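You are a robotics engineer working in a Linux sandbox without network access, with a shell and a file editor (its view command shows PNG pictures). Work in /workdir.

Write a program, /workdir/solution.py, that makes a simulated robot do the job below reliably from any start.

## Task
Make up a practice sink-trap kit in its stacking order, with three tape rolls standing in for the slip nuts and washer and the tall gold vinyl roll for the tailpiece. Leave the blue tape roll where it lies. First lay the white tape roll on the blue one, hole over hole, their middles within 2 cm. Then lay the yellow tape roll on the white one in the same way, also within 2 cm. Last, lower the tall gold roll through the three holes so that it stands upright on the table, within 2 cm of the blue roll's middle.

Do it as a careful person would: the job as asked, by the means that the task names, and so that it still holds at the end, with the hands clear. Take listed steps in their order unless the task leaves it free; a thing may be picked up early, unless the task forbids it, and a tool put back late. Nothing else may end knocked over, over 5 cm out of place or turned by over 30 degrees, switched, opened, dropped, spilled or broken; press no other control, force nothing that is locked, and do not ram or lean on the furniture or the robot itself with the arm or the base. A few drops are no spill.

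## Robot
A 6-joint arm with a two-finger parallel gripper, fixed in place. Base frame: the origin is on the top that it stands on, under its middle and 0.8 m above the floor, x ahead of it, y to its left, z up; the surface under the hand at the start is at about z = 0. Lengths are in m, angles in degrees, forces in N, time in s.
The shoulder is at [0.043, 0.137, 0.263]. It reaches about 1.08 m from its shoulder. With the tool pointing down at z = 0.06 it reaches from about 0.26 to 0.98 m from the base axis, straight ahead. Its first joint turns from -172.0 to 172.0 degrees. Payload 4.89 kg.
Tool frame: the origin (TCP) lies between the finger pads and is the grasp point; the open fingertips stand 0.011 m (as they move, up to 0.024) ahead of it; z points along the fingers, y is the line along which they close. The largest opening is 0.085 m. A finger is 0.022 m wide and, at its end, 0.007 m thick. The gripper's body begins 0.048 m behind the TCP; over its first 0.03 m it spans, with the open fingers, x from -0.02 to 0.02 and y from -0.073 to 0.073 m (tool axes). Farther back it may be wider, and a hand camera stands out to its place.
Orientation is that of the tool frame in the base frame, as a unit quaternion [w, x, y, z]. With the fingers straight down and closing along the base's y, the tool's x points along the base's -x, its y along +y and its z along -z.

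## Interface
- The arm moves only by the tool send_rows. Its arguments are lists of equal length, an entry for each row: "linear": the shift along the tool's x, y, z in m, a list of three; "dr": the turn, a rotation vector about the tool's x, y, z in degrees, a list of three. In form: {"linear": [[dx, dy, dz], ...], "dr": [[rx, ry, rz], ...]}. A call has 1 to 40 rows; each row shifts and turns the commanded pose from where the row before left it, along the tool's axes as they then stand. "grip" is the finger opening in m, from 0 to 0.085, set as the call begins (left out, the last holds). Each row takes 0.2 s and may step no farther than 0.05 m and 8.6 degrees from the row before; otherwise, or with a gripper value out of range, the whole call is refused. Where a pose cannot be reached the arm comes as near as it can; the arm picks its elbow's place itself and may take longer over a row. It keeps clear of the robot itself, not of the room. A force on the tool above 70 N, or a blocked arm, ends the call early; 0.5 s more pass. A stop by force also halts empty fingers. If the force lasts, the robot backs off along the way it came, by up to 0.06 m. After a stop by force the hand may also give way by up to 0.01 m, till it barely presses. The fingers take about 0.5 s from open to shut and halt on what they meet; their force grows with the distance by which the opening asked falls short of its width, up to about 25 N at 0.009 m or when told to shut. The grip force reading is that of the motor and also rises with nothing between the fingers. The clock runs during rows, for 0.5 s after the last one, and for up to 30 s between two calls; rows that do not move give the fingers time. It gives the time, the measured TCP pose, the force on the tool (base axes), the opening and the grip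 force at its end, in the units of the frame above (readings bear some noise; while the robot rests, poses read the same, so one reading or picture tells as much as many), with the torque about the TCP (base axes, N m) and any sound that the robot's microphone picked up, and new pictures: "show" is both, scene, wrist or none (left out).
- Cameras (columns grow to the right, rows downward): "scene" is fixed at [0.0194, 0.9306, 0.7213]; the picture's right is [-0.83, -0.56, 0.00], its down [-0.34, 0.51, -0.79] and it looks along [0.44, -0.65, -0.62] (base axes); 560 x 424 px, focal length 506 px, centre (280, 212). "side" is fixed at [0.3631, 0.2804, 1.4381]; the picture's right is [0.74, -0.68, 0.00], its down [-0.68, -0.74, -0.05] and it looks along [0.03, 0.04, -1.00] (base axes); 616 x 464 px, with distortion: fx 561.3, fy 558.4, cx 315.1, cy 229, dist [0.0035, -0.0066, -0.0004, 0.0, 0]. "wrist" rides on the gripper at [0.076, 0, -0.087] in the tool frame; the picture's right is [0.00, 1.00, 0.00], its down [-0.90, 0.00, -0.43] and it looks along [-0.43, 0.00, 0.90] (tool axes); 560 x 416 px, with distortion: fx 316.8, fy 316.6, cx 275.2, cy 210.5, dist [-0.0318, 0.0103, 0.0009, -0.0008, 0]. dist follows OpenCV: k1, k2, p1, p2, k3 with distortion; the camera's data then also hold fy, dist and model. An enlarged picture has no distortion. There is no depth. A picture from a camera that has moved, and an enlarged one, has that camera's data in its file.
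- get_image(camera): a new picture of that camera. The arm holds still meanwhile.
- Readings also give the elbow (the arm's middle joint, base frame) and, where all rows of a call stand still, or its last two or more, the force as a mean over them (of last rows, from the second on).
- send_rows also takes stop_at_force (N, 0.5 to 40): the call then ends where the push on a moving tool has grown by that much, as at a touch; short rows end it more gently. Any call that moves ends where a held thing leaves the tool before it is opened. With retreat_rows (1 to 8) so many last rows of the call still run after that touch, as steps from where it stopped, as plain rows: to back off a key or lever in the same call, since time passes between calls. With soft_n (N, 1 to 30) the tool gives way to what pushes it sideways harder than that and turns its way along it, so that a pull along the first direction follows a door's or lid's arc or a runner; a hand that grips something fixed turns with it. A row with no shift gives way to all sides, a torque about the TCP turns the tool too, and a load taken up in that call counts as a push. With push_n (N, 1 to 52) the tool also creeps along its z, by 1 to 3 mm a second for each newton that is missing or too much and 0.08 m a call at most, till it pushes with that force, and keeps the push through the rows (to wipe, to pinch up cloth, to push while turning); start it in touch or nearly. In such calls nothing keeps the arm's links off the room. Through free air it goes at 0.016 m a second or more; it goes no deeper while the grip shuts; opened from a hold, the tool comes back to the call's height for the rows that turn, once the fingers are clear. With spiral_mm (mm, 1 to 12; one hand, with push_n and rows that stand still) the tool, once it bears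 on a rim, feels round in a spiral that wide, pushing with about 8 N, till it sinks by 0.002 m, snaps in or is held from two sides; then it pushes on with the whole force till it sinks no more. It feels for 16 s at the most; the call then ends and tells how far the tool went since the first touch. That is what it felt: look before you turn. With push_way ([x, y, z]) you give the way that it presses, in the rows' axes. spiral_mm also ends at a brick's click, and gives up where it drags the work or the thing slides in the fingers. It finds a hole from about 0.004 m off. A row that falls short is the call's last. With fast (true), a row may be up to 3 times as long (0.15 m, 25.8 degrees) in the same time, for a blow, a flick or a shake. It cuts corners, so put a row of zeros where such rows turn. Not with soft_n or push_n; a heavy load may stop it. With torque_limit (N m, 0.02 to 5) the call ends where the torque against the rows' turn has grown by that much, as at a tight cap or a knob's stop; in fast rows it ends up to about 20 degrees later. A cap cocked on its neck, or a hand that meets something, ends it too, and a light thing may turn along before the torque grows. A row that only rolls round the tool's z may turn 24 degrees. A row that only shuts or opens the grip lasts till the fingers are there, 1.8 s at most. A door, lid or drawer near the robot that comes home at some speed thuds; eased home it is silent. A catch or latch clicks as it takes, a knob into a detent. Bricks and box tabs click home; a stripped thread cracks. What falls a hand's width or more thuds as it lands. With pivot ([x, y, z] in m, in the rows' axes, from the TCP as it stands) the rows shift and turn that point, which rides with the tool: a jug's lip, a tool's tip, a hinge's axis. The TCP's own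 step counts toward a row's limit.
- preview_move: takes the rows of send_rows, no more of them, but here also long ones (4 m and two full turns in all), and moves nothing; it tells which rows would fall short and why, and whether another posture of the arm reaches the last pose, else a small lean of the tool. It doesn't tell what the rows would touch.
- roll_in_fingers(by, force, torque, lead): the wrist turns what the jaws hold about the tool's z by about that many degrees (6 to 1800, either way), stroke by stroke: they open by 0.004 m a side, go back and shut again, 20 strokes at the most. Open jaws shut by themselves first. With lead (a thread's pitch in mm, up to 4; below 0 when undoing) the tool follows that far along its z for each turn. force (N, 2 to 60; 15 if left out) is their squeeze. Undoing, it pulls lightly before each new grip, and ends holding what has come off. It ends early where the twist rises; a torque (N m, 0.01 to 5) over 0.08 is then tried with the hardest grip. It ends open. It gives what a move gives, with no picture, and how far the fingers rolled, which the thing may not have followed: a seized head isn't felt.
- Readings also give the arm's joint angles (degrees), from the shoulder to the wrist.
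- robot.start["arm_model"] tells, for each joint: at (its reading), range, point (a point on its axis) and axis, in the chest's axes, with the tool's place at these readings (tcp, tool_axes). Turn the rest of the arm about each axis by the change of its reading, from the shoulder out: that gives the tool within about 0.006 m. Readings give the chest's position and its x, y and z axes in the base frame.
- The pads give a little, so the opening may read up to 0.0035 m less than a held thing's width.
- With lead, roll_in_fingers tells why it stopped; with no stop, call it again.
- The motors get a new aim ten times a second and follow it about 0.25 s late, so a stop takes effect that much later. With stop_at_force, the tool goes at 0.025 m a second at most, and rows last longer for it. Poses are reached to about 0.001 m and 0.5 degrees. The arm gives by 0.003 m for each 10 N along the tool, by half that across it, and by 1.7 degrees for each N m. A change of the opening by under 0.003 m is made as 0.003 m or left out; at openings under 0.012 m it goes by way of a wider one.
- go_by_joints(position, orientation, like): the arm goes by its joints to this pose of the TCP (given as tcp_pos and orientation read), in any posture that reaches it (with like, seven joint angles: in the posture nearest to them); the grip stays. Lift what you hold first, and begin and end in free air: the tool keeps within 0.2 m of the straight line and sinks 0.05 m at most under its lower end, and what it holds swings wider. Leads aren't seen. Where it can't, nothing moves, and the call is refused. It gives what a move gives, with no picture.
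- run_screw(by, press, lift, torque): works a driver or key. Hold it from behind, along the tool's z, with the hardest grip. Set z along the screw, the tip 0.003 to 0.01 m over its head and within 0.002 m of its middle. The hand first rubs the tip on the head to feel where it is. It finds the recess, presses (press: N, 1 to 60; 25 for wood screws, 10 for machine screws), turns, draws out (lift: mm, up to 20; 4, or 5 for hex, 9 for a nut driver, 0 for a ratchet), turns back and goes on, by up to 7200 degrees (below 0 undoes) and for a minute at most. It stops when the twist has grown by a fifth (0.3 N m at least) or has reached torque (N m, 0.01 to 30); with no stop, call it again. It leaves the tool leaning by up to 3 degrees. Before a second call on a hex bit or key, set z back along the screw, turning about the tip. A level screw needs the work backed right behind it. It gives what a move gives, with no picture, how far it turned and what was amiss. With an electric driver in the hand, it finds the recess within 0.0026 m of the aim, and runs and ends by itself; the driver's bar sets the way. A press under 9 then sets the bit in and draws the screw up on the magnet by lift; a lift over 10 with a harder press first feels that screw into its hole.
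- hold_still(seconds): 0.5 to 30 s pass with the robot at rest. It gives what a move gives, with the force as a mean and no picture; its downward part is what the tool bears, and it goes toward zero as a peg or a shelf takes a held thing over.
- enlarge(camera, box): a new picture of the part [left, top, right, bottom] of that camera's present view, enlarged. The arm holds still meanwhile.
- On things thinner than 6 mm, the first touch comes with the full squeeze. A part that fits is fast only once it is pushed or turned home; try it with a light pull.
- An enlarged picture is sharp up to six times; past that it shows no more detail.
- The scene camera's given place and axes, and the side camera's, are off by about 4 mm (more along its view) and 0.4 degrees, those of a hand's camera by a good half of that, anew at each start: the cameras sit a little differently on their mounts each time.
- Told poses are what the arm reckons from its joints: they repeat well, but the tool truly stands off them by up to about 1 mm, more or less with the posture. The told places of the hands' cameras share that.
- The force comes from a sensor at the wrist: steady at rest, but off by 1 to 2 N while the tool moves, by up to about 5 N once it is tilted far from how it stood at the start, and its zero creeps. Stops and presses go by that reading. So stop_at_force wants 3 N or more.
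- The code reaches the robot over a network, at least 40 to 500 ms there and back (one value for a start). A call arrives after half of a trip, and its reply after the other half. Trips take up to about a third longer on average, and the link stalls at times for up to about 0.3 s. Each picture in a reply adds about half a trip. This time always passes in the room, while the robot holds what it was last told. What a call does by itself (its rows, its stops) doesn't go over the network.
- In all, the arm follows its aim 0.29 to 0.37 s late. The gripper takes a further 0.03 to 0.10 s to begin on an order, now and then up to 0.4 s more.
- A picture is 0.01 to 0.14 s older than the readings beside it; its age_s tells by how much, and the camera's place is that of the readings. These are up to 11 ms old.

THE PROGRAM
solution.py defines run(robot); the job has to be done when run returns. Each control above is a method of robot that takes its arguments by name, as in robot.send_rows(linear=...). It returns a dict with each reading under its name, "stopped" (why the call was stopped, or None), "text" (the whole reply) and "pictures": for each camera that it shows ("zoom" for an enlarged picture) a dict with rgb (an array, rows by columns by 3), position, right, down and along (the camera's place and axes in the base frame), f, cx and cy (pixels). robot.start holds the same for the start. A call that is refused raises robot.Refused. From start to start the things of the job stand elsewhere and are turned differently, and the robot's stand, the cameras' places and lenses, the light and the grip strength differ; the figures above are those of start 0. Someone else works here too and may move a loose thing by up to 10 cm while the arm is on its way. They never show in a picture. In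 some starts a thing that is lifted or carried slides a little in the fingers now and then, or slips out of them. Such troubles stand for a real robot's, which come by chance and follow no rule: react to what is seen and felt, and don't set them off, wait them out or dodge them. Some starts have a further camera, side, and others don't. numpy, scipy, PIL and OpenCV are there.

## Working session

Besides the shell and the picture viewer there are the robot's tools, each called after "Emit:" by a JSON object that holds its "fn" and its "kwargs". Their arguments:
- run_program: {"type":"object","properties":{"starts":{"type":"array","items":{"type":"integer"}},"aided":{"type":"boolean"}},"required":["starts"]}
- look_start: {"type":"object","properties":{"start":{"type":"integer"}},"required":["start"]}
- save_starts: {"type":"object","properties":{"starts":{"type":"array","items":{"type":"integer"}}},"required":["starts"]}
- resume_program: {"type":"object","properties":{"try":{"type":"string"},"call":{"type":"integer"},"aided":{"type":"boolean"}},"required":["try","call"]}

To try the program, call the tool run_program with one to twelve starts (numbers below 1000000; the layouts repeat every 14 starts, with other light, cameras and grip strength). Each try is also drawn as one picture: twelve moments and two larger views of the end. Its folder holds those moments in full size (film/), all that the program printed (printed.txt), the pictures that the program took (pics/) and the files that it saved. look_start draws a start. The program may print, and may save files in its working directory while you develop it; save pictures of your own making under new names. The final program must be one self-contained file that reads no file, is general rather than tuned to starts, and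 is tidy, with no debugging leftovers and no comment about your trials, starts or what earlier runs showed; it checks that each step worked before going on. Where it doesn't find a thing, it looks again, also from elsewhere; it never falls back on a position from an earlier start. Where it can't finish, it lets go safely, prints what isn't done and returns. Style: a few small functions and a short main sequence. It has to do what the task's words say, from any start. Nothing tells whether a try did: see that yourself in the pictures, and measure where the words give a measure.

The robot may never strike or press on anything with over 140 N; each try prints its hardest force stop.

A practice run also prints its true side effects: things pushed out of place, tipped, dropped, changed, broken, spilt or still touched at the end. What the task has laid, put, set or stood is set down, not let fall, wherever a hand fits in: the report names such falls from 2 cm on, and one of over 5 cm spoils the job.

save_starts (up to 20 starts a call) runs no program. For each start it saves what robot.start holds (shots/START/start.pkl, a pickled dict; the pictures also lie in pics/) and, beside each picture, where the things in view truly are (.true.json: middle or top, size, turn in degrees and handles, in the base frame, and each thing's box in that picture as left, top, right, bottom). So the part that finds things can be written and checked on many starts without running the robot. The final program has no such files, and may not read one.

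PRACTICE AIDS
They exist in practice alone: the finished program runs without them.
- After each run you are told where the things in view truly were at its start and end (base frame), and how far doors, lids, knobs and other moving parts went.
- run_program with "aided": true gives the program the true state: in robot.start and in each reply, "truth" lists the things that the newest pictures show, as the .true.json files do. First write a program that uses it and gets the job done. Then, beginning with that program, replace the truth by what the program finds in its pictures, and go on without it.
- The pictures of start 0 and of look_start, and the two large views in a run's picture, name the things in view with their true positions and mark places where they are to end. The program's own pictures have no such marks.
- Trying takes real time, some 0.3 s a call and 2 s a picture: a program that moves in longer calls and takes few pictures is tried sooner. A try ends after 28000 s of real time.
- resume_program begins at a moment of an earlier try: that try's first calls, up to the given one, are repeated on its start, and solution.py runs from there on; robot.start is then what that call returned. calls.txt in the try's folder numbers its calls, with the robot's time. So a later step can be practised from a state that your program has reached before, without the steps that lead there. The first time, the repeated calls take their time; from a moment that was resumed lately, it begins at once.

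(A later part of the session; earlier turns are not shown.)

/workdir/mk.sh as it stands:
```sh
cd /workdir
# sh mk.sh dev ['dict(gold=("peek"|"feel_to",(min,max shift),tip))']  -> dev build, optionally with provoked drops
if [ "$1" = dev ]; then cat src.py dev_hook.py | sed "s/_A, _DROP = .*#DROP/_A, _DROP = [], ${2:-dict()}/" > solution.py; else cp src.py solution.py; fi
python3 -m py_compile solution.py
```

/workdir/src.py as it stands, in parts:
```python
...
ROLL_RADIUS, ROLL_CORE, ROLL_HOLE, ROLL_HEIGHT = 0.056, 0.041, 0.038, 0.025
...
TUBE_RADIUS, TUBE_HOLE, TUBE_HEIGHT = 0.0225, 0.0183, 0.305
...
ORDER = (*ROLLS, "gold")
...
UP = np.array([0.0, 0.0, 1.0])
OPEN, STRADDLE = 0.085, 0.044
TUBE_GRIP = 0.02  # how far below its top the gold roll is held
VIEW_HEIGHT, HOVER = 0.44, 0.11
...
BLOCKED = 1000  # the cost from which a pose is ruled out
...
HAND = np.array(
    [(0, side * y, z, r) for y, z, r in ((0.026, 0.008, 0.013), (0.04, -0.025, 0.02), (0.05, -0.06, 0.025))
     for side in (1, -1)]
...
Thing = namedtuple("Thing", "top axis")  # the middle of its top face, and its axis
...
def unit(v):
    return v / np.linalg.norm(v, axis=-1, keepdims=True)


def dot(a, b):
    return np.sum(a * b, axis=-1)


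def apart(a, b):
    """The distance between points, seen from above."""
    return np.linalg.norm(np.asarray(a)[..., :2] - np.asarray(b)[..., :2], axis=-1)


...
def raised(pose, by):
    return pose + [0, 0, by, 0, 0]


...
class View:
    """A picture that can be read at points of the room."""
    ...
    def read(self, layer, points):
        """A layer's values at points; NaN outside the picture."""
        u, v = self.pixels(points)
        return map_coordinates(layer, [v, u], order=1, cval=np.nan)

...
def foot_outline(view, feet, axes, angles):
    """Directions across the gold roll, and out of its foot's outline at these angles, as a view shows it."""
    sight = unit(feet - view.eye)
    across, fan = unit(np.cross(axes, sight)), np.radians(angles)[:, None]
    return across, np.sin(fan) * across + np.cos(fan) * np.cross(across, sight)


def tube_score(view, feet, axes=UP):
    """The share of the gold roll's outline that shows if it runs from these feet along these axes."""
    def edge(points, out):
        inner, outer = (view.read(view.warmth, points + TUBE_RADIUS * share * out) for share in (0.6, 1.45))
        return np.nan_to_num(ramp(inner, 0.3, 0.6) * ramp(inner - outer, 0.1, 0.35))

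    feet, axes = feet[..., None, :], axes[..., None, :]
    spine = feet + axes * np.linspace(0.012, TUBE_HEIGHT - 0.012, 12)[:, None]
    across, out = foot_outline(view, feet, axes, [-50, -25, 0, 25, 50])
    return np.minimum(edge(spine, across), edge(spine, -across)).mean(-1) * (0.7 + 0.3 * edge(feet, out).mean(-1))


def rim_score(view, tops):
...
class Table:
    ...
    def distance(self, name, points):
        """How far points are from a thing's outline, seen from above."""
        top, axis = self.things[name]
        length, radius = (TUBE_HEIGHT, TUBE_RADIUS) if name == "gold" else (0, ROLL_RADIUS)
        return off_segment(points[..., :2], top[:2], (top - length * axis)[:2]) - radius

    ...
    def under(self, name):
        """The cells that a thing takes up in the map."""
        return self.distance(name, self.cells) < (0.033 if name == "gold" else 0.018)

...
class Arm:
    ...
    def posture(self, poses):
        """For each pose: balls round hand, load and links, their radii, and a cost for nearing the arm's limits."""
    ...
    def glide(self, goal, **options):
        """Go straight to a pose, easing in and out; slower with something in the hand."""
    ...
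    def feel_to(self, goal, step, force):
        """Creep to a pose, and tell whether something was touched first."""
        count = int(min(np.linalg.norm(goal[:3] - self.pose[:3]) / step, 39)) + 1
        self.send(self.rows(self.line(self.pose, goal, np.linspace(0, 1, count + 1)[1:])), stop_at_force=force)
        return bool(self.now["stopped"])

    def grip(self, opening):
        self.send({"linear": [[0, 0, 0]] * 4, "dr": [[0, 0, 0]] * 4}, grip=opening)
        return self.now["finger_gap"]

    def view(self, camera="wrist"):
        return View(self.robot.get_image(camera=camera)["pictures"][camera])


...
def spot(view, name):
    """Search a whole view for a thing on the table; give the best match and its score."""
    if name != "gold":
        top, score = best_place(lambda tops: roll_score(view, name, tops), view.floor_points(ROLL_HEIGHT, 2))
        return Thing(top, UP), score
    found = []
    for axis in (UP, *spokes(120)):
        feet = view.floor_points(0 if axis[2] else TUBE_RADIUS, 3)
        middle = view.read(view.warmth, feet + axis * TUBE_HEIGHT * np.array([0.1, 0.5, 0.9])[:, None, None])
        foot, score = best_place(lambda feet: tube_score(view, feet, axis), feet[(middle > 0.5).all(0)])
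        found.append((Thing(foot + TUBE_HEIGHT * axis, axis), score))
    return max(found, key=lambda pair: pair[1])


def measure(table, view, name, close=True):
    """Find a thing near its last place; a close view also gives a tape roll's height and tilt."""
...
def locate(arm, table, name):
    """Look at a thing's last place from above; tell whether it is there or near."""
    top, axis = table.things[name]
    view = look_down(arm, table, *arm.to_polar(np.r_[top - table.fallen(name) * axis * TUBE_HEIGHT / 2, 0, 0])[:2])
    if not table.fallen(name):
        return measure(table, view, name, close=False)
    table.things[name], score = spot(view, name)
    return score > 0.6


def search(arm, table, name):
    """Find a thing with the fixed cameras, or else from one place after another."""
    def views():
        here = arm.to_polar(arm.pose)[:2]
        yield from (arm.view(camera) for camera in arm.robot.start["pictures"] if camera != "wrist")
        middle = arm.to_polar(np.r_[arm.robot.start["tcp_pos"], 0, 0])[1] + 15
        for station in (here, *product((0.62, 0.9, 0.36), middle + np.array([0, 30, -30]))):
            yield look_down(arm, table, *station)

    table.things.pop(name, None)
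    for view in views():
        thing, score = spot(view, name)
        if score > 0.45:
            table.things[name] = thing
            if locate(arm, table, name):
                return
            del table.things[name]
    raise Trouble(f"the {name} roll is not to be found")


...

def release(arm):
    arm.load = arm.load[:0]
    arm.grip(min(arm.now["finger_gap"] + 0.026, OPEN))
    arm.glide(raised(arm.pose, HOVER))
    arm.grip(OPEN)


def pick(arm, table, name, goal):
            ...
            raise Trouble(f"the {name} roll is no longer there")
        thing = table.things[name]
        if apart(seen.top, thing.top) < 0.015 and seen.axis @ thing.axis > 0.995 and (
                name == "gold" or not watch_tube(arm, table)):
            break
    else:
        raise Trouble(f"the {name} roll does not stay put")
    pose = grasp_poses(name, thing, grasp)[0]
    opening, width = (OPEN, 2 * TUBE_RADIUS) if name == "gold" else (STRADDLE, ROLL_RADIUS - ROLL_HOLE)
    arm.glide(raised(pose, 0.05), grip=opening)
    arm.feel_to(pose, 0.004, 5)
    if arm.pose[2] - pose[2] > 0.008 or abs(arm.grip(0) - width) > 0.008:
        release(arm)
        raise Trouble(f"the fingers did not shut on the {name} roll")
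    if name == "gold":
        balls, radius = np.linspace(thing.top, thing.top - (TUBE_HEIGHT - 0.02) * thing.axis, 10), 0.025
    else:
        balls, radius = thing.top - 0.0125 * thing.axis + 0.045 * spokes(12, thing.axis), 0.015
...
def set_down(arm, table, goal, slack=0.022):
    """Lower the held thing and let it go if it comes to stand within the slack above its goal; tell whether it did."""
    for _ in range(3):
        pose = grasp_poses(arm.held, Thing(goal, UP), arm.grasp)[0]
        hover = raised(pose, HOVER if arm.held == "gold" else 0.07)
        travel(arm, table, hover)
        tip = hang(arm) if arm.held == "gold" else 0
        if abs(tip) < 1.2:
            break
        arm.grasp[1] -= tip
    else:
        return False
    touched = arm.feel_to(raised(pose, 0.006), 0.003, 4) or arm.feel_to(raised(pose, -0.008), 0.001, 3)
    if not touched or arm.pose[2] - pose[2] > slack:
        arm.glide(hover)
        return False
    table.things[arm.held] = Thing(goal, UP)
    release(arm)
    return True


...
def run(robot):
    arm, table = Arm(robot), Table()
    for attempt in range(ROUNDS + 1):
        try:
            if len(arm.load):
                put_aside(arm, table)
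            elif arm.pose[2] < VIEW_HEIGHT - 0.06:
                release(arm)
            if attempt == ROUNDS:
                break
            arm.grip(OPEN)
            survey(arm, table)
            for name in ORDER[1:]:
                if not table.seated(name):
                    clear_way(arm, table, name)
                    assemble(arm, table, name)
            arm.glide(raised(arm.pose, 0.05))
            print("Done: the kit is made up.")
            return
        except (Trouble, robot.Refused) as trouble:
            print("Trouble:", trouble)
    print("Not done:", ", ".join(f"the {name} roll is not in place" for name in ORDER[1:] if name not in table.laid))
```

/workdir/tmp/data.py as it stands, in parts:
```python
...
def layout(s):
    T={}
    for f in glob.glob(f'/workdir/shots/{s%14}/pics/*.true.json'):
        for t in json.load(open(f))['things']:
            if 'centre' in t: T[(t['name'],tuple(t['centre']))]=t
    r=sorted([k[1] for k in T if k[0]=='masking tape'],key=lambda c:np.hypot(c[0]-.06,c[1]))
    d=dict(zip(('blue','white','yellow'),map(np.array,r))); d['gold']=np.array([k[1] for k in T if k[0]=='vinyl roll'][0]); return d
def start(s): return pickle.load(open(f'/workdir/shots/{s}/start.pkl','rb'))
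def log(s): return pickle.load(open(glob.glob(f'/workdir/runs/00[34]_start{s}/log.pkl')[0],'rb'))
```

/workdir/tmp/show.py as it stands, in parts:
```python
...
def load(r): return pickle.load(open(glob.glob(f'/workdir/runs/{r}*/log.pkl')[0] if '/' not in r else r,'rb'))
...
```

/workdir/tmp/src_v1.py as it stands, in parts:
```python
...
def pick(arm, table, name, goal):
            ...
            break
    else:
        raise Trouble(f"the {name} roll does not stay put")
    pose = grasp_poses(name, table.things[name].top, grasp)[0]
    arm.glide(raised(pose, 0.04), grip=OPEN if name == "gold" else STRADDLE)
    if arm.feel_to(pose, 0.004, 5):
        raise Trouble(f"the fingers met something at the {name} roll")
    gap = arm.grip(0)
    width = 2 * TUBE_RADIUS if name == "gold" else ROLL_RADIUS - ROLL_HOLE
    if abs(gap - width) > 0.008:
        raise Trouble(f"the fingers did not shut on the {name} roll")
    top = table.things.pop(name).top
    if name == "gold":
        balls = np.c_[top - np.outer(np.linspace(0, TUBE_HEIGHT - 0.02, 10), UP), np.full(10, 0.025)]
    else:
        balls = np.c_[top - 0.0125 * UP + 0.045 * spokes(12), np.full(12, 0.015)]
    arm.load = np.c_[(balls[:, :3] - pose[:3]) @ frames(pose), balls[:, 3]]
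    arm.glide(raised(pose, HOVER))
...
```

```bash
cd /workdir; ls; ls tmp; ls runs 2>/dev/null | tail -30; cat tmp/show.py tmp/things.py tmp/sim.py
```

```text
__pycache__
dev_hook.py
mk.sh
pics
runs
shots
solution.py
src.py
start0
tmp
a.png
col.py
data.py
hand.png
kin.py
mont.py
moved.py
moves.py
pole.py
scene_a.png
scene_b.png
show.py
side_a.png
side_b.png
sim.py
sim_lie.txt
sim_move.txt
src_v1.py
st.py
t1.py
t2.py
t3.py
t4.py
t5.py
t6.py
t7.py
t8.py
things.py
wrist_a.png
wrist_b.png
004_start4
004_start5
004_start6
004_start7
004_start8
004_start9
005_start1
006_start0
006_start1
007_start10
007_start11
007_start12
007_start13
007_start2
007_start3
007_start4
007_start5
007_start6
007_start7
007_start8
007_start9
008_start10
008_start13
008_start2
008_start5
008_start7
008_start8
009_start10
009_start5
009_start7
import pickle,sys,glob,numpy as np
sys.path[:0]=['/workdir']
from scipy.spatial.transform import Rotation
def load(r): return pickle.load(open(glob.glob(f'/workdir/runs/{r}*/log.pkl')[0] if '/' not in r else r,'rb'))
def pose(o):
    x,y,z=Rotation.from_quat(np.roll(o['orientation'],-1)).as_matrix().T
    return '%.3f %.3f %.3f y%4.0f l%3.0f'%(*o['tcp_pos'],*np.degrees([np.arctan2(-y[0],y[1]),np.arctan2(-x[2],-z[2])]))
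def truth(o):
    return [(t['name'][0],*t['centre'],t['tilt']) for t in o.get('truth',[]) if t['name'] in('masking tape','vinyl roll')]
if __name__=='__main__':
    D=pickle.load(open(f'/workdir/runs/{sys.argv[1]}/log.pkl','rb')); a=int(sys.argv[2]) if len(sys.argv)>2 else 0; b=int(sys.argv[3]) if len(sys.argv)>3 else 999
    seen=[]
    for i,e in enumerate(D['log']):
        o=e['out']; new=[t for t in truth(o) if not any(t[0]==s[0] and np.linalg.norm(np.subtract(t[1:4],s[1:4]))<.002 and abs(t[4]-s[4])<2 for s in seen)]; seen+=new
        if not a<=i<=b: continue
        st='/'.join(s for s in e['stack'] if s not in('send','<listcomp>'))
        if e['call']=='send_rows': print(i,'%.0fs'%o['time_s'],st,pose(o),'g%.4f'%o['finger_gap'],'F',o['force'],o['stopped'] or '',o.get('sound',''),*new)
        elif new or 'would fall' in o['text']: print(i,st,e['call'],o['text'][:100] if 'would fall' in o['text'] else '',*new)
import pickle,sys,numpy as np
D=pickle.load(open(f'/workdir/runs/{sys.argv[1]}/log.pkl','rb')); a,b=int(sys.argv[2]),int(sys.argv[3]); old={}
for i,e in enumerate(D['log']):
    for n,(t,ax) in e.get('things',{}).items():
        if n not in old or not np.allclose(old[n],np.r_[t,ax]):
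            old[n]=np.r_[t,ax]
            if a<=i<=b: print(i,'/'.join(D['log'][i-1]['stack'][:3]),n,t.round(3),'tilt %.0f'%np.degrees(np.arccos(ax[2])))
# kinematic dry run of the planning, with true places instead of pictures
import os; os.environ['OMP_NUM_THREADS']=os.environ['OPENBLAS_NUM_THREADS']='1'
import pickle,sys,glob,time,numpy as np,traceback
sys.path[:0]=['/workdir','/workdir/tmp']
import src,data
from src import *
def setup(s):
    D=pickle.load(open(glob.glob(f'/workdir/runs/00[67]_start{s}/log.pkl')[0],'rb')); return D['log'][0]['out'],D['heights'].astype('f8')
def trial(a):
    s,seed,mode=a; start,H=setup(s); lay=data.layout(s); rng=np.random.default_rng(seed*100+s)
    class Rb:
        pass
        def preview_move(self,**k): return {'text':''}
    rb=Rb(); rb.start=start
    class A(Arm):
        P=None; n=0; dist=0; gap=1; clut=1
        @property
        def pose(self): return self.P.copy()
        def rows(self,p): return {}
        def glide(self,goal,**k):
            way=self.line(self.P,goal,np.linspace(0,1,30)); b,r,ok=self.posture(way); ok=ok<1000
            if not ok.all(): notes.append('imp:'+traceback.extract_stack()[-2].name)
            if 'gold' in T.things and traceback.extract_stack()[-2].name=='travel':
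                t,ax=T.things['gold']; self.gap=min(self.gap,(off_segment(b,t,t-.305*ax)-r-.0225).min())
            self.clut=min(self.clut,(T.obstacles(ROLLS).query(b)[0]-r).min())
            if len(self.load): self.dist+=np.linalg.norm(np.diff(way[:,:3],axis=0),axis=1).sum()
            self.P=way[-1]; self.n+=1
        def feel_to(self,goal,step,f): self.P=goal.copy(); return True
        def grip(self,o): return .044 if cur[0]=='gold' else .02
        def view(self,c=''): return None
    notes=[]; cur=['']
    arm=A(rb); arm.now=dict(finger_gap=.02); T=Table(); T.heights=H.copy()
    for n in ORDER: T.things[n]=Thing(np.r_[lay[n][:2],.305 if n=='gold' else .025],UP)
    for n in ORDER: T.heights[T.distance(n,T.cells)<.035]=0
    if seed:
        for _ in range(999):
            n=ORDER[rng.integers(4)] if mode=='move' else 'gold'; old=T.things[n]; a=rng.uniform(0,6.283); u=np.array([np.cos(a),np.sin(a),0])
            if mode=='move': T.things[n]=Thing(old.top+u*rng.uniform(.04,.1),UP)
            else:
                f=lay['gold']+(lay['blue']-lay['gold'])*rng.uniform(0,1)+np.r_[rng.normal(size=2)*.08,0]; f[2]=.0225; T.things[n]=Thing(f+.305*u,u)
                for k,m in enumerate(ROLLS): T.things[m]=Thing(np.r_[lay['blue'][:2],.025*(k+1)],UP); T.laid.add(m)
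            h=T.heights[T.distance(n,T.cells)<.01]
            if h.max()<.024 and np.isfinite(h).mean()>.9 and apart(T.things[n].top,arm.base)<1.06 and all(T.distance(n,T.things[m].top)>(.03 if m=='gold' else .064) for m in ORDER if m!=n): break
            T.things[n]=old
    arm.P=arm.from_polar([.47,arm.to_polar(np.r_[lay['blue'],0,0])[1],.44,0,0])
    src.measure=lambda *a,**k:True; src.watch_tube=lambda *a,**k:False; src.hang=lambda a:0; src.survey=lambda *a:notes.append('aside')
    op=src.pick
    def pk(arm,t,name,goal): cur[0]=name; op(arm,t,name,goal); notes.append('%s%d'%(name[0],arm.grasp[1]))
    src.pick=pk; t0=time.time()
    try:
        for name in ORDER[1:]:
            if not T.seated(name): src.clear_way(arm,T,name); src.assemble(arm,T,name)
    except Trouble as e:
        tb=e.__traceback__
        while tb.tb_next: tb=tb.tb_next
        g=tb.tb_frame.f_locals.get('goal')
        if g is not None and len(g)==5: notes.append(str((arm.to_polar(arm.pose).round(2),arm.to_polar(g).round(2),pose_costs(arm,T,np.array([arm.pose,g])).round(1))))
        notes.append('FAIL %s %s'%(e,[f.name for f in traceback.extract_tb(e.__traceback__)][1:]))
    src.pick=op
    return '%d/%d %s glides %d carry %.2f gap %.0f clut %.0f %.0fs'%(s,seed,' '.join(notes),arm.n,arm.dist,arm.gap*1000,arm.clut*1000,time.time()-t0)
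if __name__=='__main__':
    from multiprocessing import Pool
    seeds=eval(sys.argv[1]); mode=sys.argv[2]
    with Pool(os.cpu_count()) as p:
        for r in p.imap(trial,[(s,k,mode) for k in seeds for s in range(14)]): print(r,flush=True)
```

View /workdir/start0/pics/000_scene.png

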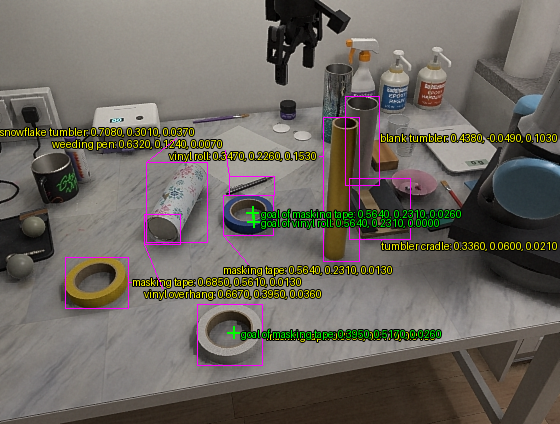

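```bash
cd /workdir && cp src.py tmp/src_v2.py && python3 - <<'E'
s=open('src.py').read()
def rep(a,b):
    global s
    assert s.count(a)==1,(s.count(a),a); s=s.replace(a,b)
rep("((0.026, 0.008, 0.013), (0.04, -0.025, 0.02), (0.05, -0.06, 0.025))","((0.035, 0.006, 0.015), (0.046, -0.025, 0.02), (0.05, -0.06, 0.025))")
rep("OPEN, STRADDLE = 0.085, 0.044","OPEN = 0.085")
rep('''    opening, width = (OPEN, 2 * TUBE_RADIUS) if name == "gold" else (STRADDLE, ROLL_RADIUS - ROLL_HOLE)
    arm.glide(raised(pose, 0.05), grip=opening)''','''    width = 2 * TUBE_RADIUS if name == "gold" else ROLL_RADIUS - ROLL_HOLE
    arm.glide(raised(pose, 0.05), grip=width + PLAY)''')
rep("OPEN = 0.085","OPEN, PLAY = 0.085, 0.026  # the fingers' widest opening, and by how much they open round a thing")
rep('''        return self.distance(name, self.cells) < (0.033 if name == "gold" else 0.018)''',
'''        near = self.distance(name, self.cells) < (0.033 if name == "gold" else 0.018)
        return near & (self.heights < self.things[name].top[2] + 0.05)''')
rep('''    across, out = foot_outline(view, feet, axes, [-50, -25, 0, 25, 50])
    return np.minimum(edge(spine, across), edge(spine, -across)).mean(-1) * (0.7 + 0.3 * edge(feet, out).mean(-1))''',
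'''    across, out = foot_outline(view, feet, axes, [-50, -25, 0, 25, 50])
    slant = np.arccos(abs(dot(axes, unit(feet - view.eye))))[..., None]
    end = feet + axes * TUBE_RADIUS * np.tan(slant / 2)  # seen from the side, the foot's outline is flatter
    return np.minimum(edge(spine, across), edge(spine, -across)).mean(-1) * (0.7 + 0.3 * edge(end, out).mean(-1))''')
rep('''def release(arm):
    arm.load = arm.load[:0]
    arm.grip(min(arm.now["finger_gap"] + 0.026, OPEN))
    arm.glide(raised(arm.pose, HOVER))
    arm.grip(OPEN)
''','''def rise(arm, by):
    """Go straight up, as far as the arm reaches."""
    way = np.linspace(arm.pose, raised(arm.pose, by), 12)
    way = way[arm.posture(way)[2] < BLOCKED]
    if len(way):
        arm.glide(way[-1])


def release(arm):
    arm.load = arm.load[:0]
    arm.grip(min(arm.now["finger_gap"] + PLAY, OPEN))
    rise(arm, HOVER)
    arm.grip(OPEN)
''')
rep("arm.feel_to(raised(pose, -0.008), 0.001, 3)","arm.feel_to(raised(pose, -0.03), 0.001, 3)")
rep("            arm.glide(raised(arm.pose, 0.05))\n            print","            rise(arm, 0.05)\n            print")
open('src.py','w').write(s)
E
cat tmp/t6.py; cat tmp/data.py; cat tmp/moved.py; nproc
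```

```text
import pickle,sys,glob,time,numpy as np
sys.path[:0]=['/workdir','/workdir/tmp']
from src import *
import data
for s in range(20):
    lay=data.layout(s); P=data.start(s)['pictures']; out=[]
    for cam in('scene','side'):
      if cam in P:
        v=View(P[cam])
        for n in ORDER:
            T=Table(); spot(T,[v],n,0); t=T.things[n].top
            sc=best_place(lambda x:tube_score(v,x),v.floor_points(0,3))[1] if n=='gold' else best_place(lambda x:roll_score(v,n,x),v.floor_points(.025,2))[1]
            out.append('%s %.2f e%3.0f'%(n[0],sc,1000*apart(t,lay[n])))
        out.append('|')
    print('%2d'%s,*out)
import pickle,glob,json,numpy as np
def layout(s):
    T={}
    for f in glob.glob(f'/workdir/shots/{s%14}/pics/*.true.json'):
        for t in json.load(open(f))['things']:
            if 'centre' in t: T[(t['name'],tuple(t['centre']))]=t
    r=sorted([k[1] for k in T if k[0]=='masking tape'],key=lambda c:np.hypot(c[0]-.06,c[1]))
    d=dict(zip(('blue','white','yellow'),map(np.array,r))); d['gold']=np.array([k[1] for k in T if k[0]=='vinyl roll'][0]); return d
def start(s): return pickle.load(open(f'/workdir/shots/{s}/start.pkl','rb'))
def log(s): return pickle.load(open(glob.glob(f'/workdir/runs/00[34]_start{s}/log.pkl')[0],'rb'))
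import pickle,sys,numpy as np
for r in sys.argv[1:]:
    D=pickle.load(open(f'/workdir/runs/{r}/log.pkl','rb')); seen=[]; out=[]
    for i,e in enumerate(D['log']):
        o=e['out']
        for t in o.get('truth',[]):
            if 'centre' not in t: continue
            c=np.array(t['centre'])
            if not any(n==t['name'] and np.linalg.norm(c-p)<.006 for n,p in seen):
                if i>0 and any(n==t['name'] for n,p in seen) and o.get('finger_gap',1)>.05 and (t['name'] in('masking tape','vinyl roll')): out.append((i,e['stack'][0],t['name'],t['centre']))
                seen.append((t['name'],c))
    print(r,out)
2
```

```bash
cd /workdir && cat > tmp/t9.py <<'E'
import pickle,sys,numpy as np
sys.path[:0]=['/workdir','/workdir/tmp']
from src import *
for r in sys.argv[1:]:
    D=pickle.load(open(f'/workdir/runs/{r}/log.pkl','rb')); n=0
    for i,e in enumerate(D['log']):
        if e['call']!='get_image': continue
        t=[t for t in e['out'].get('truth',[]) if t['name']=='vinyl roll' and 'centre' in t]
        if t and t[0]['centre'][2]<.05:
            for cam,p in e['pics'].items():
                th,sc=spot(View(p),'gold'); c=th.top-th.axis*TUBE_HEIGHT/2; d=c-t[0]['centre']
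                print(r,i,cam,e['stack'][-3:],'%.2f'%sc,'axis',th.axis.round(2),'along %.0f across %.0f'%(1000*d@th.axis,1000*d@np.cross(UP,th.axis))); n+=1
        if n>7: break
E
python3 tmp/t9.py 009_start5 009_start7 009_start10
cat > tmp/t6.py <<'E'
import pickle,sys,glob,time,numpy as np
sys.path[:0]=['/workdir','/workdir/tmp']
from src import *
import data
for s in range(20):
    lay=data.layout(s); P=data.start(s)['pictures']; out=[]
    for cam in('scene','side'):
      if cam in P:
        v=View(P[cam])
        for n in ORDER:
            t,sc=spot(v,n)
            out.append('%s %.2f e%3.0f%s'%(n[0],sc,1000*apart(t.top,lay[n]),'L' if t.axis[2]<.5 else ''))
        out.append('|')
    print('%2d'%s,*out)
E
python3 tmp/t6.py
```

```text
009_start5 103 scene ['views', '<genexpr>', 'view'] 1.00 axis [-0.36  0.93  0.  ] along 3 across 3
009_start5 106 wrist ['locate', 'look_down', 'view'] 1.00 axis [-0.36  0.93  0.  ] along 1 across -5
009_start5 108 wrist ['locate', 'look_down', 'view'] 1.00 axis [-0.36  0.93  0.  ] along 1 across -5
009_start5 111 wrist ['locate', 'look_down', 'view'] 1.00 axis [-0.36  0.93  0.  ] along 2 across -5
009_start5 113 wrist ['locate', 'look_down', 'view'] 1.00 axis [ 0.36 -0.93 -0.  ] along -1 across 3
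009_start7 107 scene ['views', '<genexpr>', 'view'] 1.00 axis [-0.54 -0.84  0.  ] along 10 across -1
009_start7 110 wrist ['locate', 'look_down', 'view'] 1.00 axis [-0.54 -0.84  0.  ] along 5 across -0
009_start7 112 wrist ['locate', 'look_down', 'view'] 1.00 axis [-0.54 -0.84  0.  ] along 1 across -0
009_start7 115 wrist ['locate', 'look_down', 'view'] 0.26 axis [-0.41 -0.91  0.  ] along -32 across 4
009_start7 117 wrist ['locate', 'look_down', 'view'] 0.39 axis [0. 0. 1.] along 132 across 0
009_start7 258 wrist ['locate', 'look_down', 'view'] 1.00 axis [-0.91  0.41  0.  ] along 4 across -1
009_start7 260 wrist ['locate', 'look_down', 'view'] 1.00 axis [-0.91  0.41  0.  ] along 11 across 5
009_start7 261 scene ['views', '<genexpr>', 'view'] 1.00 axis [-0.89  0.45  0.  ] along -11 across 7
009_start10 103 scene ['views', '<genexpr>', 'view'] 1.00 axis [-0.99 -0.16  0.  ] along -2 across -4
009_start10 106 wrist ['locate', 'look_down', 'view'] 1.00 axis [-0.99 -0.16  0.  ] along 2 across -1
009_start10 108 wrist ['locate', 'look_down', 'view'] 1.00 axis [-0.99 -0.16  0.  ] along 1 across -0
009_start10 111 wrist ['locate', 'look_down', 'view'] 1.00 axis [-0.99 -0.16  0.  ] along 0 across -0
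009_start10 113 wrist ['locate', 'look_down', 'view'] 1.00 axis [-0.99 -0.16  0.  ] along 2 across 0
 0 b 1.00 e 16 w 0.98 e 14 y 1.00 e 14 g 1.00 e 17 | b 0.67 e  3 w 0.88 e  3 y 1.00 e  5 g 0.00 e429 |
 1 b 0.99 e  2 w 0.89 e  4 y 1.00 e  5 g 1.00 e  6 | b 1.00 e  5 w 0.89 e  3 y 1.00 e  4 g 0.00 e569 |
 2 b 1.00 e 10 w 1.00 e  8 y 1.00 e  9 g 1.00 e 15 | b 1.00 e  9 w 1.00 e 10 y 1.00 e 10 g 0.00 e586 |
 3 b 1.00 e  6 w 0.98 e  6 y 1.00 e  6 g 1.00 e  3 | b 0.96 e  6 w 0.97 e  5 y 1.00 e  6 g 0.00 e341 |
 4 b 0.85 e  5 w 0.88 e  1 y 1.00 e  1 g 1.00 e  6 | b 1.00 e  3 w 0.98 e  3 y 1.00 e  2 g 0.00 e355 |
 5 b 1.00 e  2 w 0.98 e  3 y 1.00 e  3 g 1.00 e  6 | b 0.88 e  5 w 1.00 e  4 y 1.00 e  5 g 0.00 e308 |
 6 b 0.97 e 10 w 0.91 e 11 y 0.84 e  6 g 1.00 e 16 | b 1.00 e  8 w 0.94 e  9 y 1.00 e  8 g 0.00 e558 |
 7 b 1.00 e  8 w 0.95 e  4 y 1.00 e  7 g 1.00 e  8 | b 1.00 e  1 w 1.00 e  2 y 1.00 e  2 g 0.00 e 16 |
 8 b 1.00 e 27 w 0.81 e 21 y 1.00 e 16 g 1.00 e 31 | b 1.00 e  4 w 0.94 e  5 y 1.00 e  3 g 0.00 e482 |
 9 b 0.96 e 21 w 0.72 e 15 y 0.84 e 18 g 1.00 e 18 | b 1.00 e  5 w 1.00 e  7 y 1.00 e  5 g 0.00 e641 |
10 b 1.00 e  4 w 0.99 e  4 y 1.00 e  6 g 0.99 e  9 | b 0.59 e  2 w 0.95 e  3 y 1.00 e  2 g 0.64 e  5 |
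11 b 1.00 e  3 w 0.85 e  2 y 1.00 e  5 g 1.00 e  7 | b 1.00 e  2 w 1.00 e  3 y 1.00 e  2 g 0.00 e489 |
12 b 1.00 e 14 w 0.91 e 14 y 1.00 e 16 g 1.00 e293L | b 0.48 e  6 w 0.84 e  6 y 1.00 e  6 g 0.00 e371 |
13 b 1.00 e  3 w 0.84 e  3 y 0.83 e  4 g 1.00 e  8 | b 1.00 e  1 w 0.96 e  2 y 1.00 e  2 g 0.00 e302 |
14 b 1.00 e  8 w 0.88 e 12 y 1.00 e  8 g 1.00 e277L | b 1.00 e  0 w 0.97 e  2 y 1.00 e  2 g 0.02 e337 |
15 b 1.00 e  4 w 0.86 e  4 y 1.00 e  4 g 1.00 e 10 | b 1.00 e  9 w 0.79 e  7 y 1.00 e  9 g 0.00 e569 |
16 b 1.00 e  4 w 0.71 e  6 y 0.41 e 19 g 1.00 e  4 | b 0.88 e  5 w 0.97 e  4 y 1.00 e  6 g 0.00 e 14 |
17 b 0.99 e 20 w 0.91 e 20 y 0.74 e 18 g 1.00 e 19 | b 1.00 e  4 w 1.00 e  2 y 1.00 e  2 g 0.00 e574 |
18 b 0.75 e  8 w 0.91 e  4 y 1.00 e  4 g 1.00 e 12 | b 1.00 e  1 w 1.00 e  2 y 1.00 e  3 g 0.00 e611 |
19 b 1.00 e  3 w 0.76 e  4 y 0.76 e  6 g 1.00 e287L | b 1.00 e  7 w 0.85 e  6 y 1.00 e  9 g 0.00 e576 |
```

```bash
cd /workdir && python3 - <<'E'
s=open('src.py').read()
def rep(a,b):
    global s
    assert s.count(a)==1,(s.count(a),a); s=s.replace(a,b)
rep('''    """Search a whole view for a thing on the table; give the best match and its score."""''',
    '''    """Search a whole view for a thing; give matches and their scores (the gold roll standing, and lying)."""''')
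rep('''        return Thing(top, UP), score
    found = []''','''        return [(Thing(top, UP), score)]
    found = []''')
rep('''    return max(found, key=lambda pair: pair[1])


def measure''','''    standing, lying = found[0], max(found[1:], key=lambda pair: pair[1])
    return [standing, lying] if standing[1] > 0.8 * lying[1] else [lying, standing]


def measure''')
rep("table.things[name], score = spot(view, name)\n","table.things[name], score = spot(view, name)[0]\n")
rep('''    for view in views():
        thing, score = spot(view, name)
        if score > 0.45:''','''    for thing, score in (match for view in views() for match in spot(view, name)):
        if score > 0.45:''')
open('src.py','w').write(s)
E
sed -i 's/t,sc=spot(v,n)/t,sc=spot(v,n)[0]/' tmp/t6.py; sed -i "s/spot(View(p),'gold')/spot(View(p),'gold')[0]/" tmp/t9.py
sed -n '/^def search/,/^def survey/p' src.py
sh mk.sh dev 'dict(white=("feel_to",(0.02,0.07),0), yellow=("feel_to",(0.02,0.07),0))'
```

```text
def search(arm, table, name):
    """Find a thing with the fixed cameras, or else from one place after another."""
    def views():
        here = arm.to_polar(arm.pose)[:2]
        yield from (arm.view(camera) for camera in arm.robot.start["pictures"] if camera != "wrist")
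        middle = arm.to_polar(np.r_[arm.robot.start["tcp_pos"], 0, 0])[1] + 15
        for station in (here, *product((0.62, 0.9, 0.36), middle + np.array([0, 30, -30]))):
            yield look_down(arm, table, *station)

    table.things.pop(name, None)
    for thing, score in (match for view in views() for match in spot(view, name)):
        if score > 0.45:
            table.things[name] = thing
            if locate(arm, table, name):
                return
            del table.things[name]
    raise Trouble(f"the {name} roll is not to be found")


def survey(arm, table):
```

Emit:
{"fn": "run_program", "kwargs": {"starts": [14,15,17,18], "aided": true}}

```text
start 14: the program ran to its end; ended at 578 s after 296 calls; force stops 0; side effects: masking tape was dropped, not set down; masking tape was dropped, not set down; masking tape was let fall 9 cm into its place; picture: runs/010_start14/film.png
truly, at the start (base frame, m): masking tape middle [0.395, 0.517, 0.013], turned 106.0 degrees; masking tape middle [0.564, 0.231, 0.013], turned -135.0 degrees; masking tape middle [0.685, 0.561, 0.013], turned 128.0 degrees; vinyl roll middle [0.347, 0.226, 0.153], turned 33.0 degrees; craft table top [0.693, 0.297, 0.0], turned -135.0 degrees
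truly, at the end (base frame, m): masking tape middle [0.567, 0.228, 0.038], turned 30.0 degrees; masking tape middle [0.564, 0.23, 0.013], turned -135.0 degrees; masking tape middle [0.568, 0.227, 0.063], turned 3.0 degrees; vinyl roll middle [0.573, 0.225, 0.153], turned -16.0 degrees; craft table top [0.693, 0.297, 0.0], turned -135.0 degrees; snowflake tumbler middle [0.71, 0.302, 0.037], turned -157.0 degrees
truly, parts that move: alcohol spray trigger turns from 0 (shut) to 20 (open) degrees: -0 at the start, -0 to -0 on the way, -0 at the end; weeding pen button slides from 0 (shut) to 5 (open) mm: -0 at the start, -0 to -0 on the way, -0 at the end; UV lamp key slides from 0 (shut) to 2 (open) mm: -0 at the start, -0 to -0 on the way, -0 at the end
Trouble: the white roll slipped out of the fingers
Trouble: the yellow roll slipped out of the fingers
Trouble: the yellow roll slipped out of the fingers
Trouble: the gold roll slipped out of the fingers
Trouble: the yellow roll is no longer in its place
Done: the kit is made up.

start 15: the program ran to its end; ended at 350 s after 200 calls; force stops 0; side effects: masking tape was dropped, not set down; masking tape was let fall 8 cm into its place; picture: runs/010_start15/film.png
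truly, at the start (base frame, m): masking tape middle [-0.016, 0.692, 0.013], turned -158.0 degrees; masking tape middle [0.154, 0.669, 0.013], turned -90.0 degrees; masking tape middle [0.026, 1.043, 0.013], turned 121.0 degrees; vinyl roll middle [0.265, 0.504, 0.153], turned -112.0 degrees; craft table top [0.33, 0.7, 0.0], turned -90.0 degrees; vinyl overhang middle [0.242, 0.751, 0.036], its own corners [[0.238, 0.752, 0.0], [0.238, 0.752, 0.0], [0.247, 0.749, 0.0], [0.247, 0.749, 0.0]], 39% lying open
truly, at the end (base frame, m): masking tape middle [0.152, 0.674, 0.038], turned 159.0 degrees; masking tape middle [0.154, 0.669, 0.013], turned -90.0 degrees; masking tape middle [0.151, 0.673, 0.063], turned -3.0 degrees; vinyl roll middle [0.152, 0.671, 0.153], turned -99.0 degrees; vinyl overhang middle [0.243, 0.751, 0.036], its own corners [[0.238, 0.752, 0.0], [0.238, 0.752, 0.0], [0.247, 0.749, 0.0], [0.247, 0.749, 0.0]], 39% lying open; snowflake tumbler middle [0.338, 0.713, 0.037], turned -112.0 degrees
truly, parts that move: alcohol spray trigger turns from 0 (shut) to 20 (open) degrees: -0 at the start, -0 to -0 on the way, -0 at the end; weeding pen button slides from 0 (shut) to 5 (open) mm: -0 at the start, -0 to -0 on the way, -0 at the end; heat gun switch turns from -12 (shut) to 12 (open) degrees: -12 at the start, -12 to -12 on the way, -12 at the end
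Trouble: the white roll slipped out of the fingers
Trouble: the yellow roll slipped out of the fingers
Done: the kit is made up.

start 17: the program ran to its end; ended at 320 s after 199 calls; force stops 0; side effects: masking tape was dropped, not set down; masking tape was let fall 9 cm into its place; picture: runs/010_start17/film.png
truly, at the start (base frame, m): masking tape middle [0.106, 0.622, 0.013], turned -54.0 degrees; masking tape middle [0.138, 0.403, 0.013], turned -90.0 degrees; masking tape middle [0.141, 0.819, 0.013], turned 173.0 degrees; vinyl roll middle [0.307, 0.485, 0.153], turned -140.0 degrees; vinyl overhang middle [0.242, 0.701, 0.036], its own corners [[0.238, 0.702, 0.0], [0.238, 0.702, 0.0], [0.247, 0.699, 0.0], [0.247, 0.699, 0.0]], 39% lying open
truly, at the end (base frame, m): masking tape middle [0.132, 0.399, 0.038], turned -33.0 degrees; masking tape middle [0.138, 0.403, 0.013], turned -90.0 degrees; masking tape middle [0.133, 0.4, 0.063], turned 124.0 degrees; vinyl roll middle [0.134, 0.4, 0.153], turned -116.0 degrees; craft table top [0.33, 0.65, 0.0], turned -90.0 degrees
truly, parts that move: alcohol spray trigger turns from 0 (shut) to 20 (open) degrees: -0 at the start, -0 to -0 on the way, -0 at the end; weeding pen button slides from 0 (shut) to 5 (open) mm: -0 at the start, -0 to -0 on the way, -0 at the end
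Trouble: the white roll slipped out of the fingers
Trouble: the yellow roll slipped out of the fingers
Done: the kit is made up.

start 18: the program ran to its end; ended at 586 s after 387 calls; force stops 0; side effects: masking tape tipped; masking tape was dropped, not set down; masking tape was dropped, not set down; masking tape was let fall 8 cm into its place; masking tape was let fall 9 cm into its place; picture: runs/010_start18/film.png
truly, at the start (base frame, m): masking tape middle [0.411, 0.436, 0.013], turned 118.0 degrees; masking tape middle [0.494, 0.087, 0.013], turned -135.0 degrees; masking tape middle [0.649, 0.629, 0.013], turned 40.0 degrees; vinyl roll middle [0.564, 0.236, 0.153], turned -136.0 degrees; tumbler cradle middle [0.371, 0.025, 0.021], turned -135.0 degrees; blank tumbler middle [0.474, -0.085, 0.103], turned -135.0 degrees; weeding pen middle [0.668, 0.089, 0.007], turned -24.0 degrees; weeding pen button middle [0.693, 0.151, 0.006], slid to -0.0 (shut 0.0, open 0.005); vinyl overhang middle [0.702, 0.36, 0.036], its own corners [[0.7, 0.364, 0.0], [0.7, 0.364, 0.0], [0.704, 0.355, 0.0], [0.704, 0.355, 0.0]], 39% lying open; snowflake tumbler middle [0.743, 0.266, 0.037], turned -156.0 degrees; vinyl squeegee middle [0.24, -0.029, 0.006], turned -127.0 degrees
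truly, at the end (base frame, m): masking tape middle [0.494, 0.085, 0.038], turned -128.0 degrees; masking tape middle [0.498, 0.086, 0.013], turned -134.0 degrees; masking tape middle [0.491, 0.086, 0.063], turned -53.0 degrees; vinyl roll middle [0.564, 0.236, 0.153], turned -136.0 degrees; craft table top [0.728, 0.262, 0.0], turned -135.0 degrees; blank tumbler middle [0.474, -0.085, 0.103], turned -135.0 degrees; tumbler cradle middle [0.369, 0.023, 0.021], turned -134.0 degrees; vinyl wad middle [0.337, -0.102, 0.01], turned -135.0 degrees; scrap dish middle [0.329, -0.11, 0.015], turned -135.0 degrees; vinyl squeegee middle [0.24, -0.029, 0.006], turned -127.0 degrees; vinyl wad middle [0.319, -0.12, 0.011], turned -135.0 degrees
truly, parts that move: weeding pen button slides from 0 (shut) to 5 (open) mm: -0 at the start, -0 to -0 on the way, -0 at the end; alcohol spray trigger turns from 0 (shut) to 20 (open) degrees: -0 at the start, -0 to -0 on the way, -0 at the end; epoxy resin pump slides from 0 (shut) to 16 (open) mm: -0 at the start, -0 to -0 on the way, -0 at the end
Trouble: the white roll slipped out of the fingers
Trouble: the yellow roll slipped out of the fingers
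Trouble: the fingers did not shut on the gold roll
Trouble: the fingers did not shut on the gold roll
Trouble: the fingers did not shut on the gold roll
Trouble: the fingers did not shut on the gold roll
Trouble: the fingers did not shut on the gold roll
Trouble: the fingers did not shut on the gold roll
Trouble: the fingers did not shut on the gold roll
Trouble: the fingers did not shut on the gold roll
Not done: the gold roll is not in place
```

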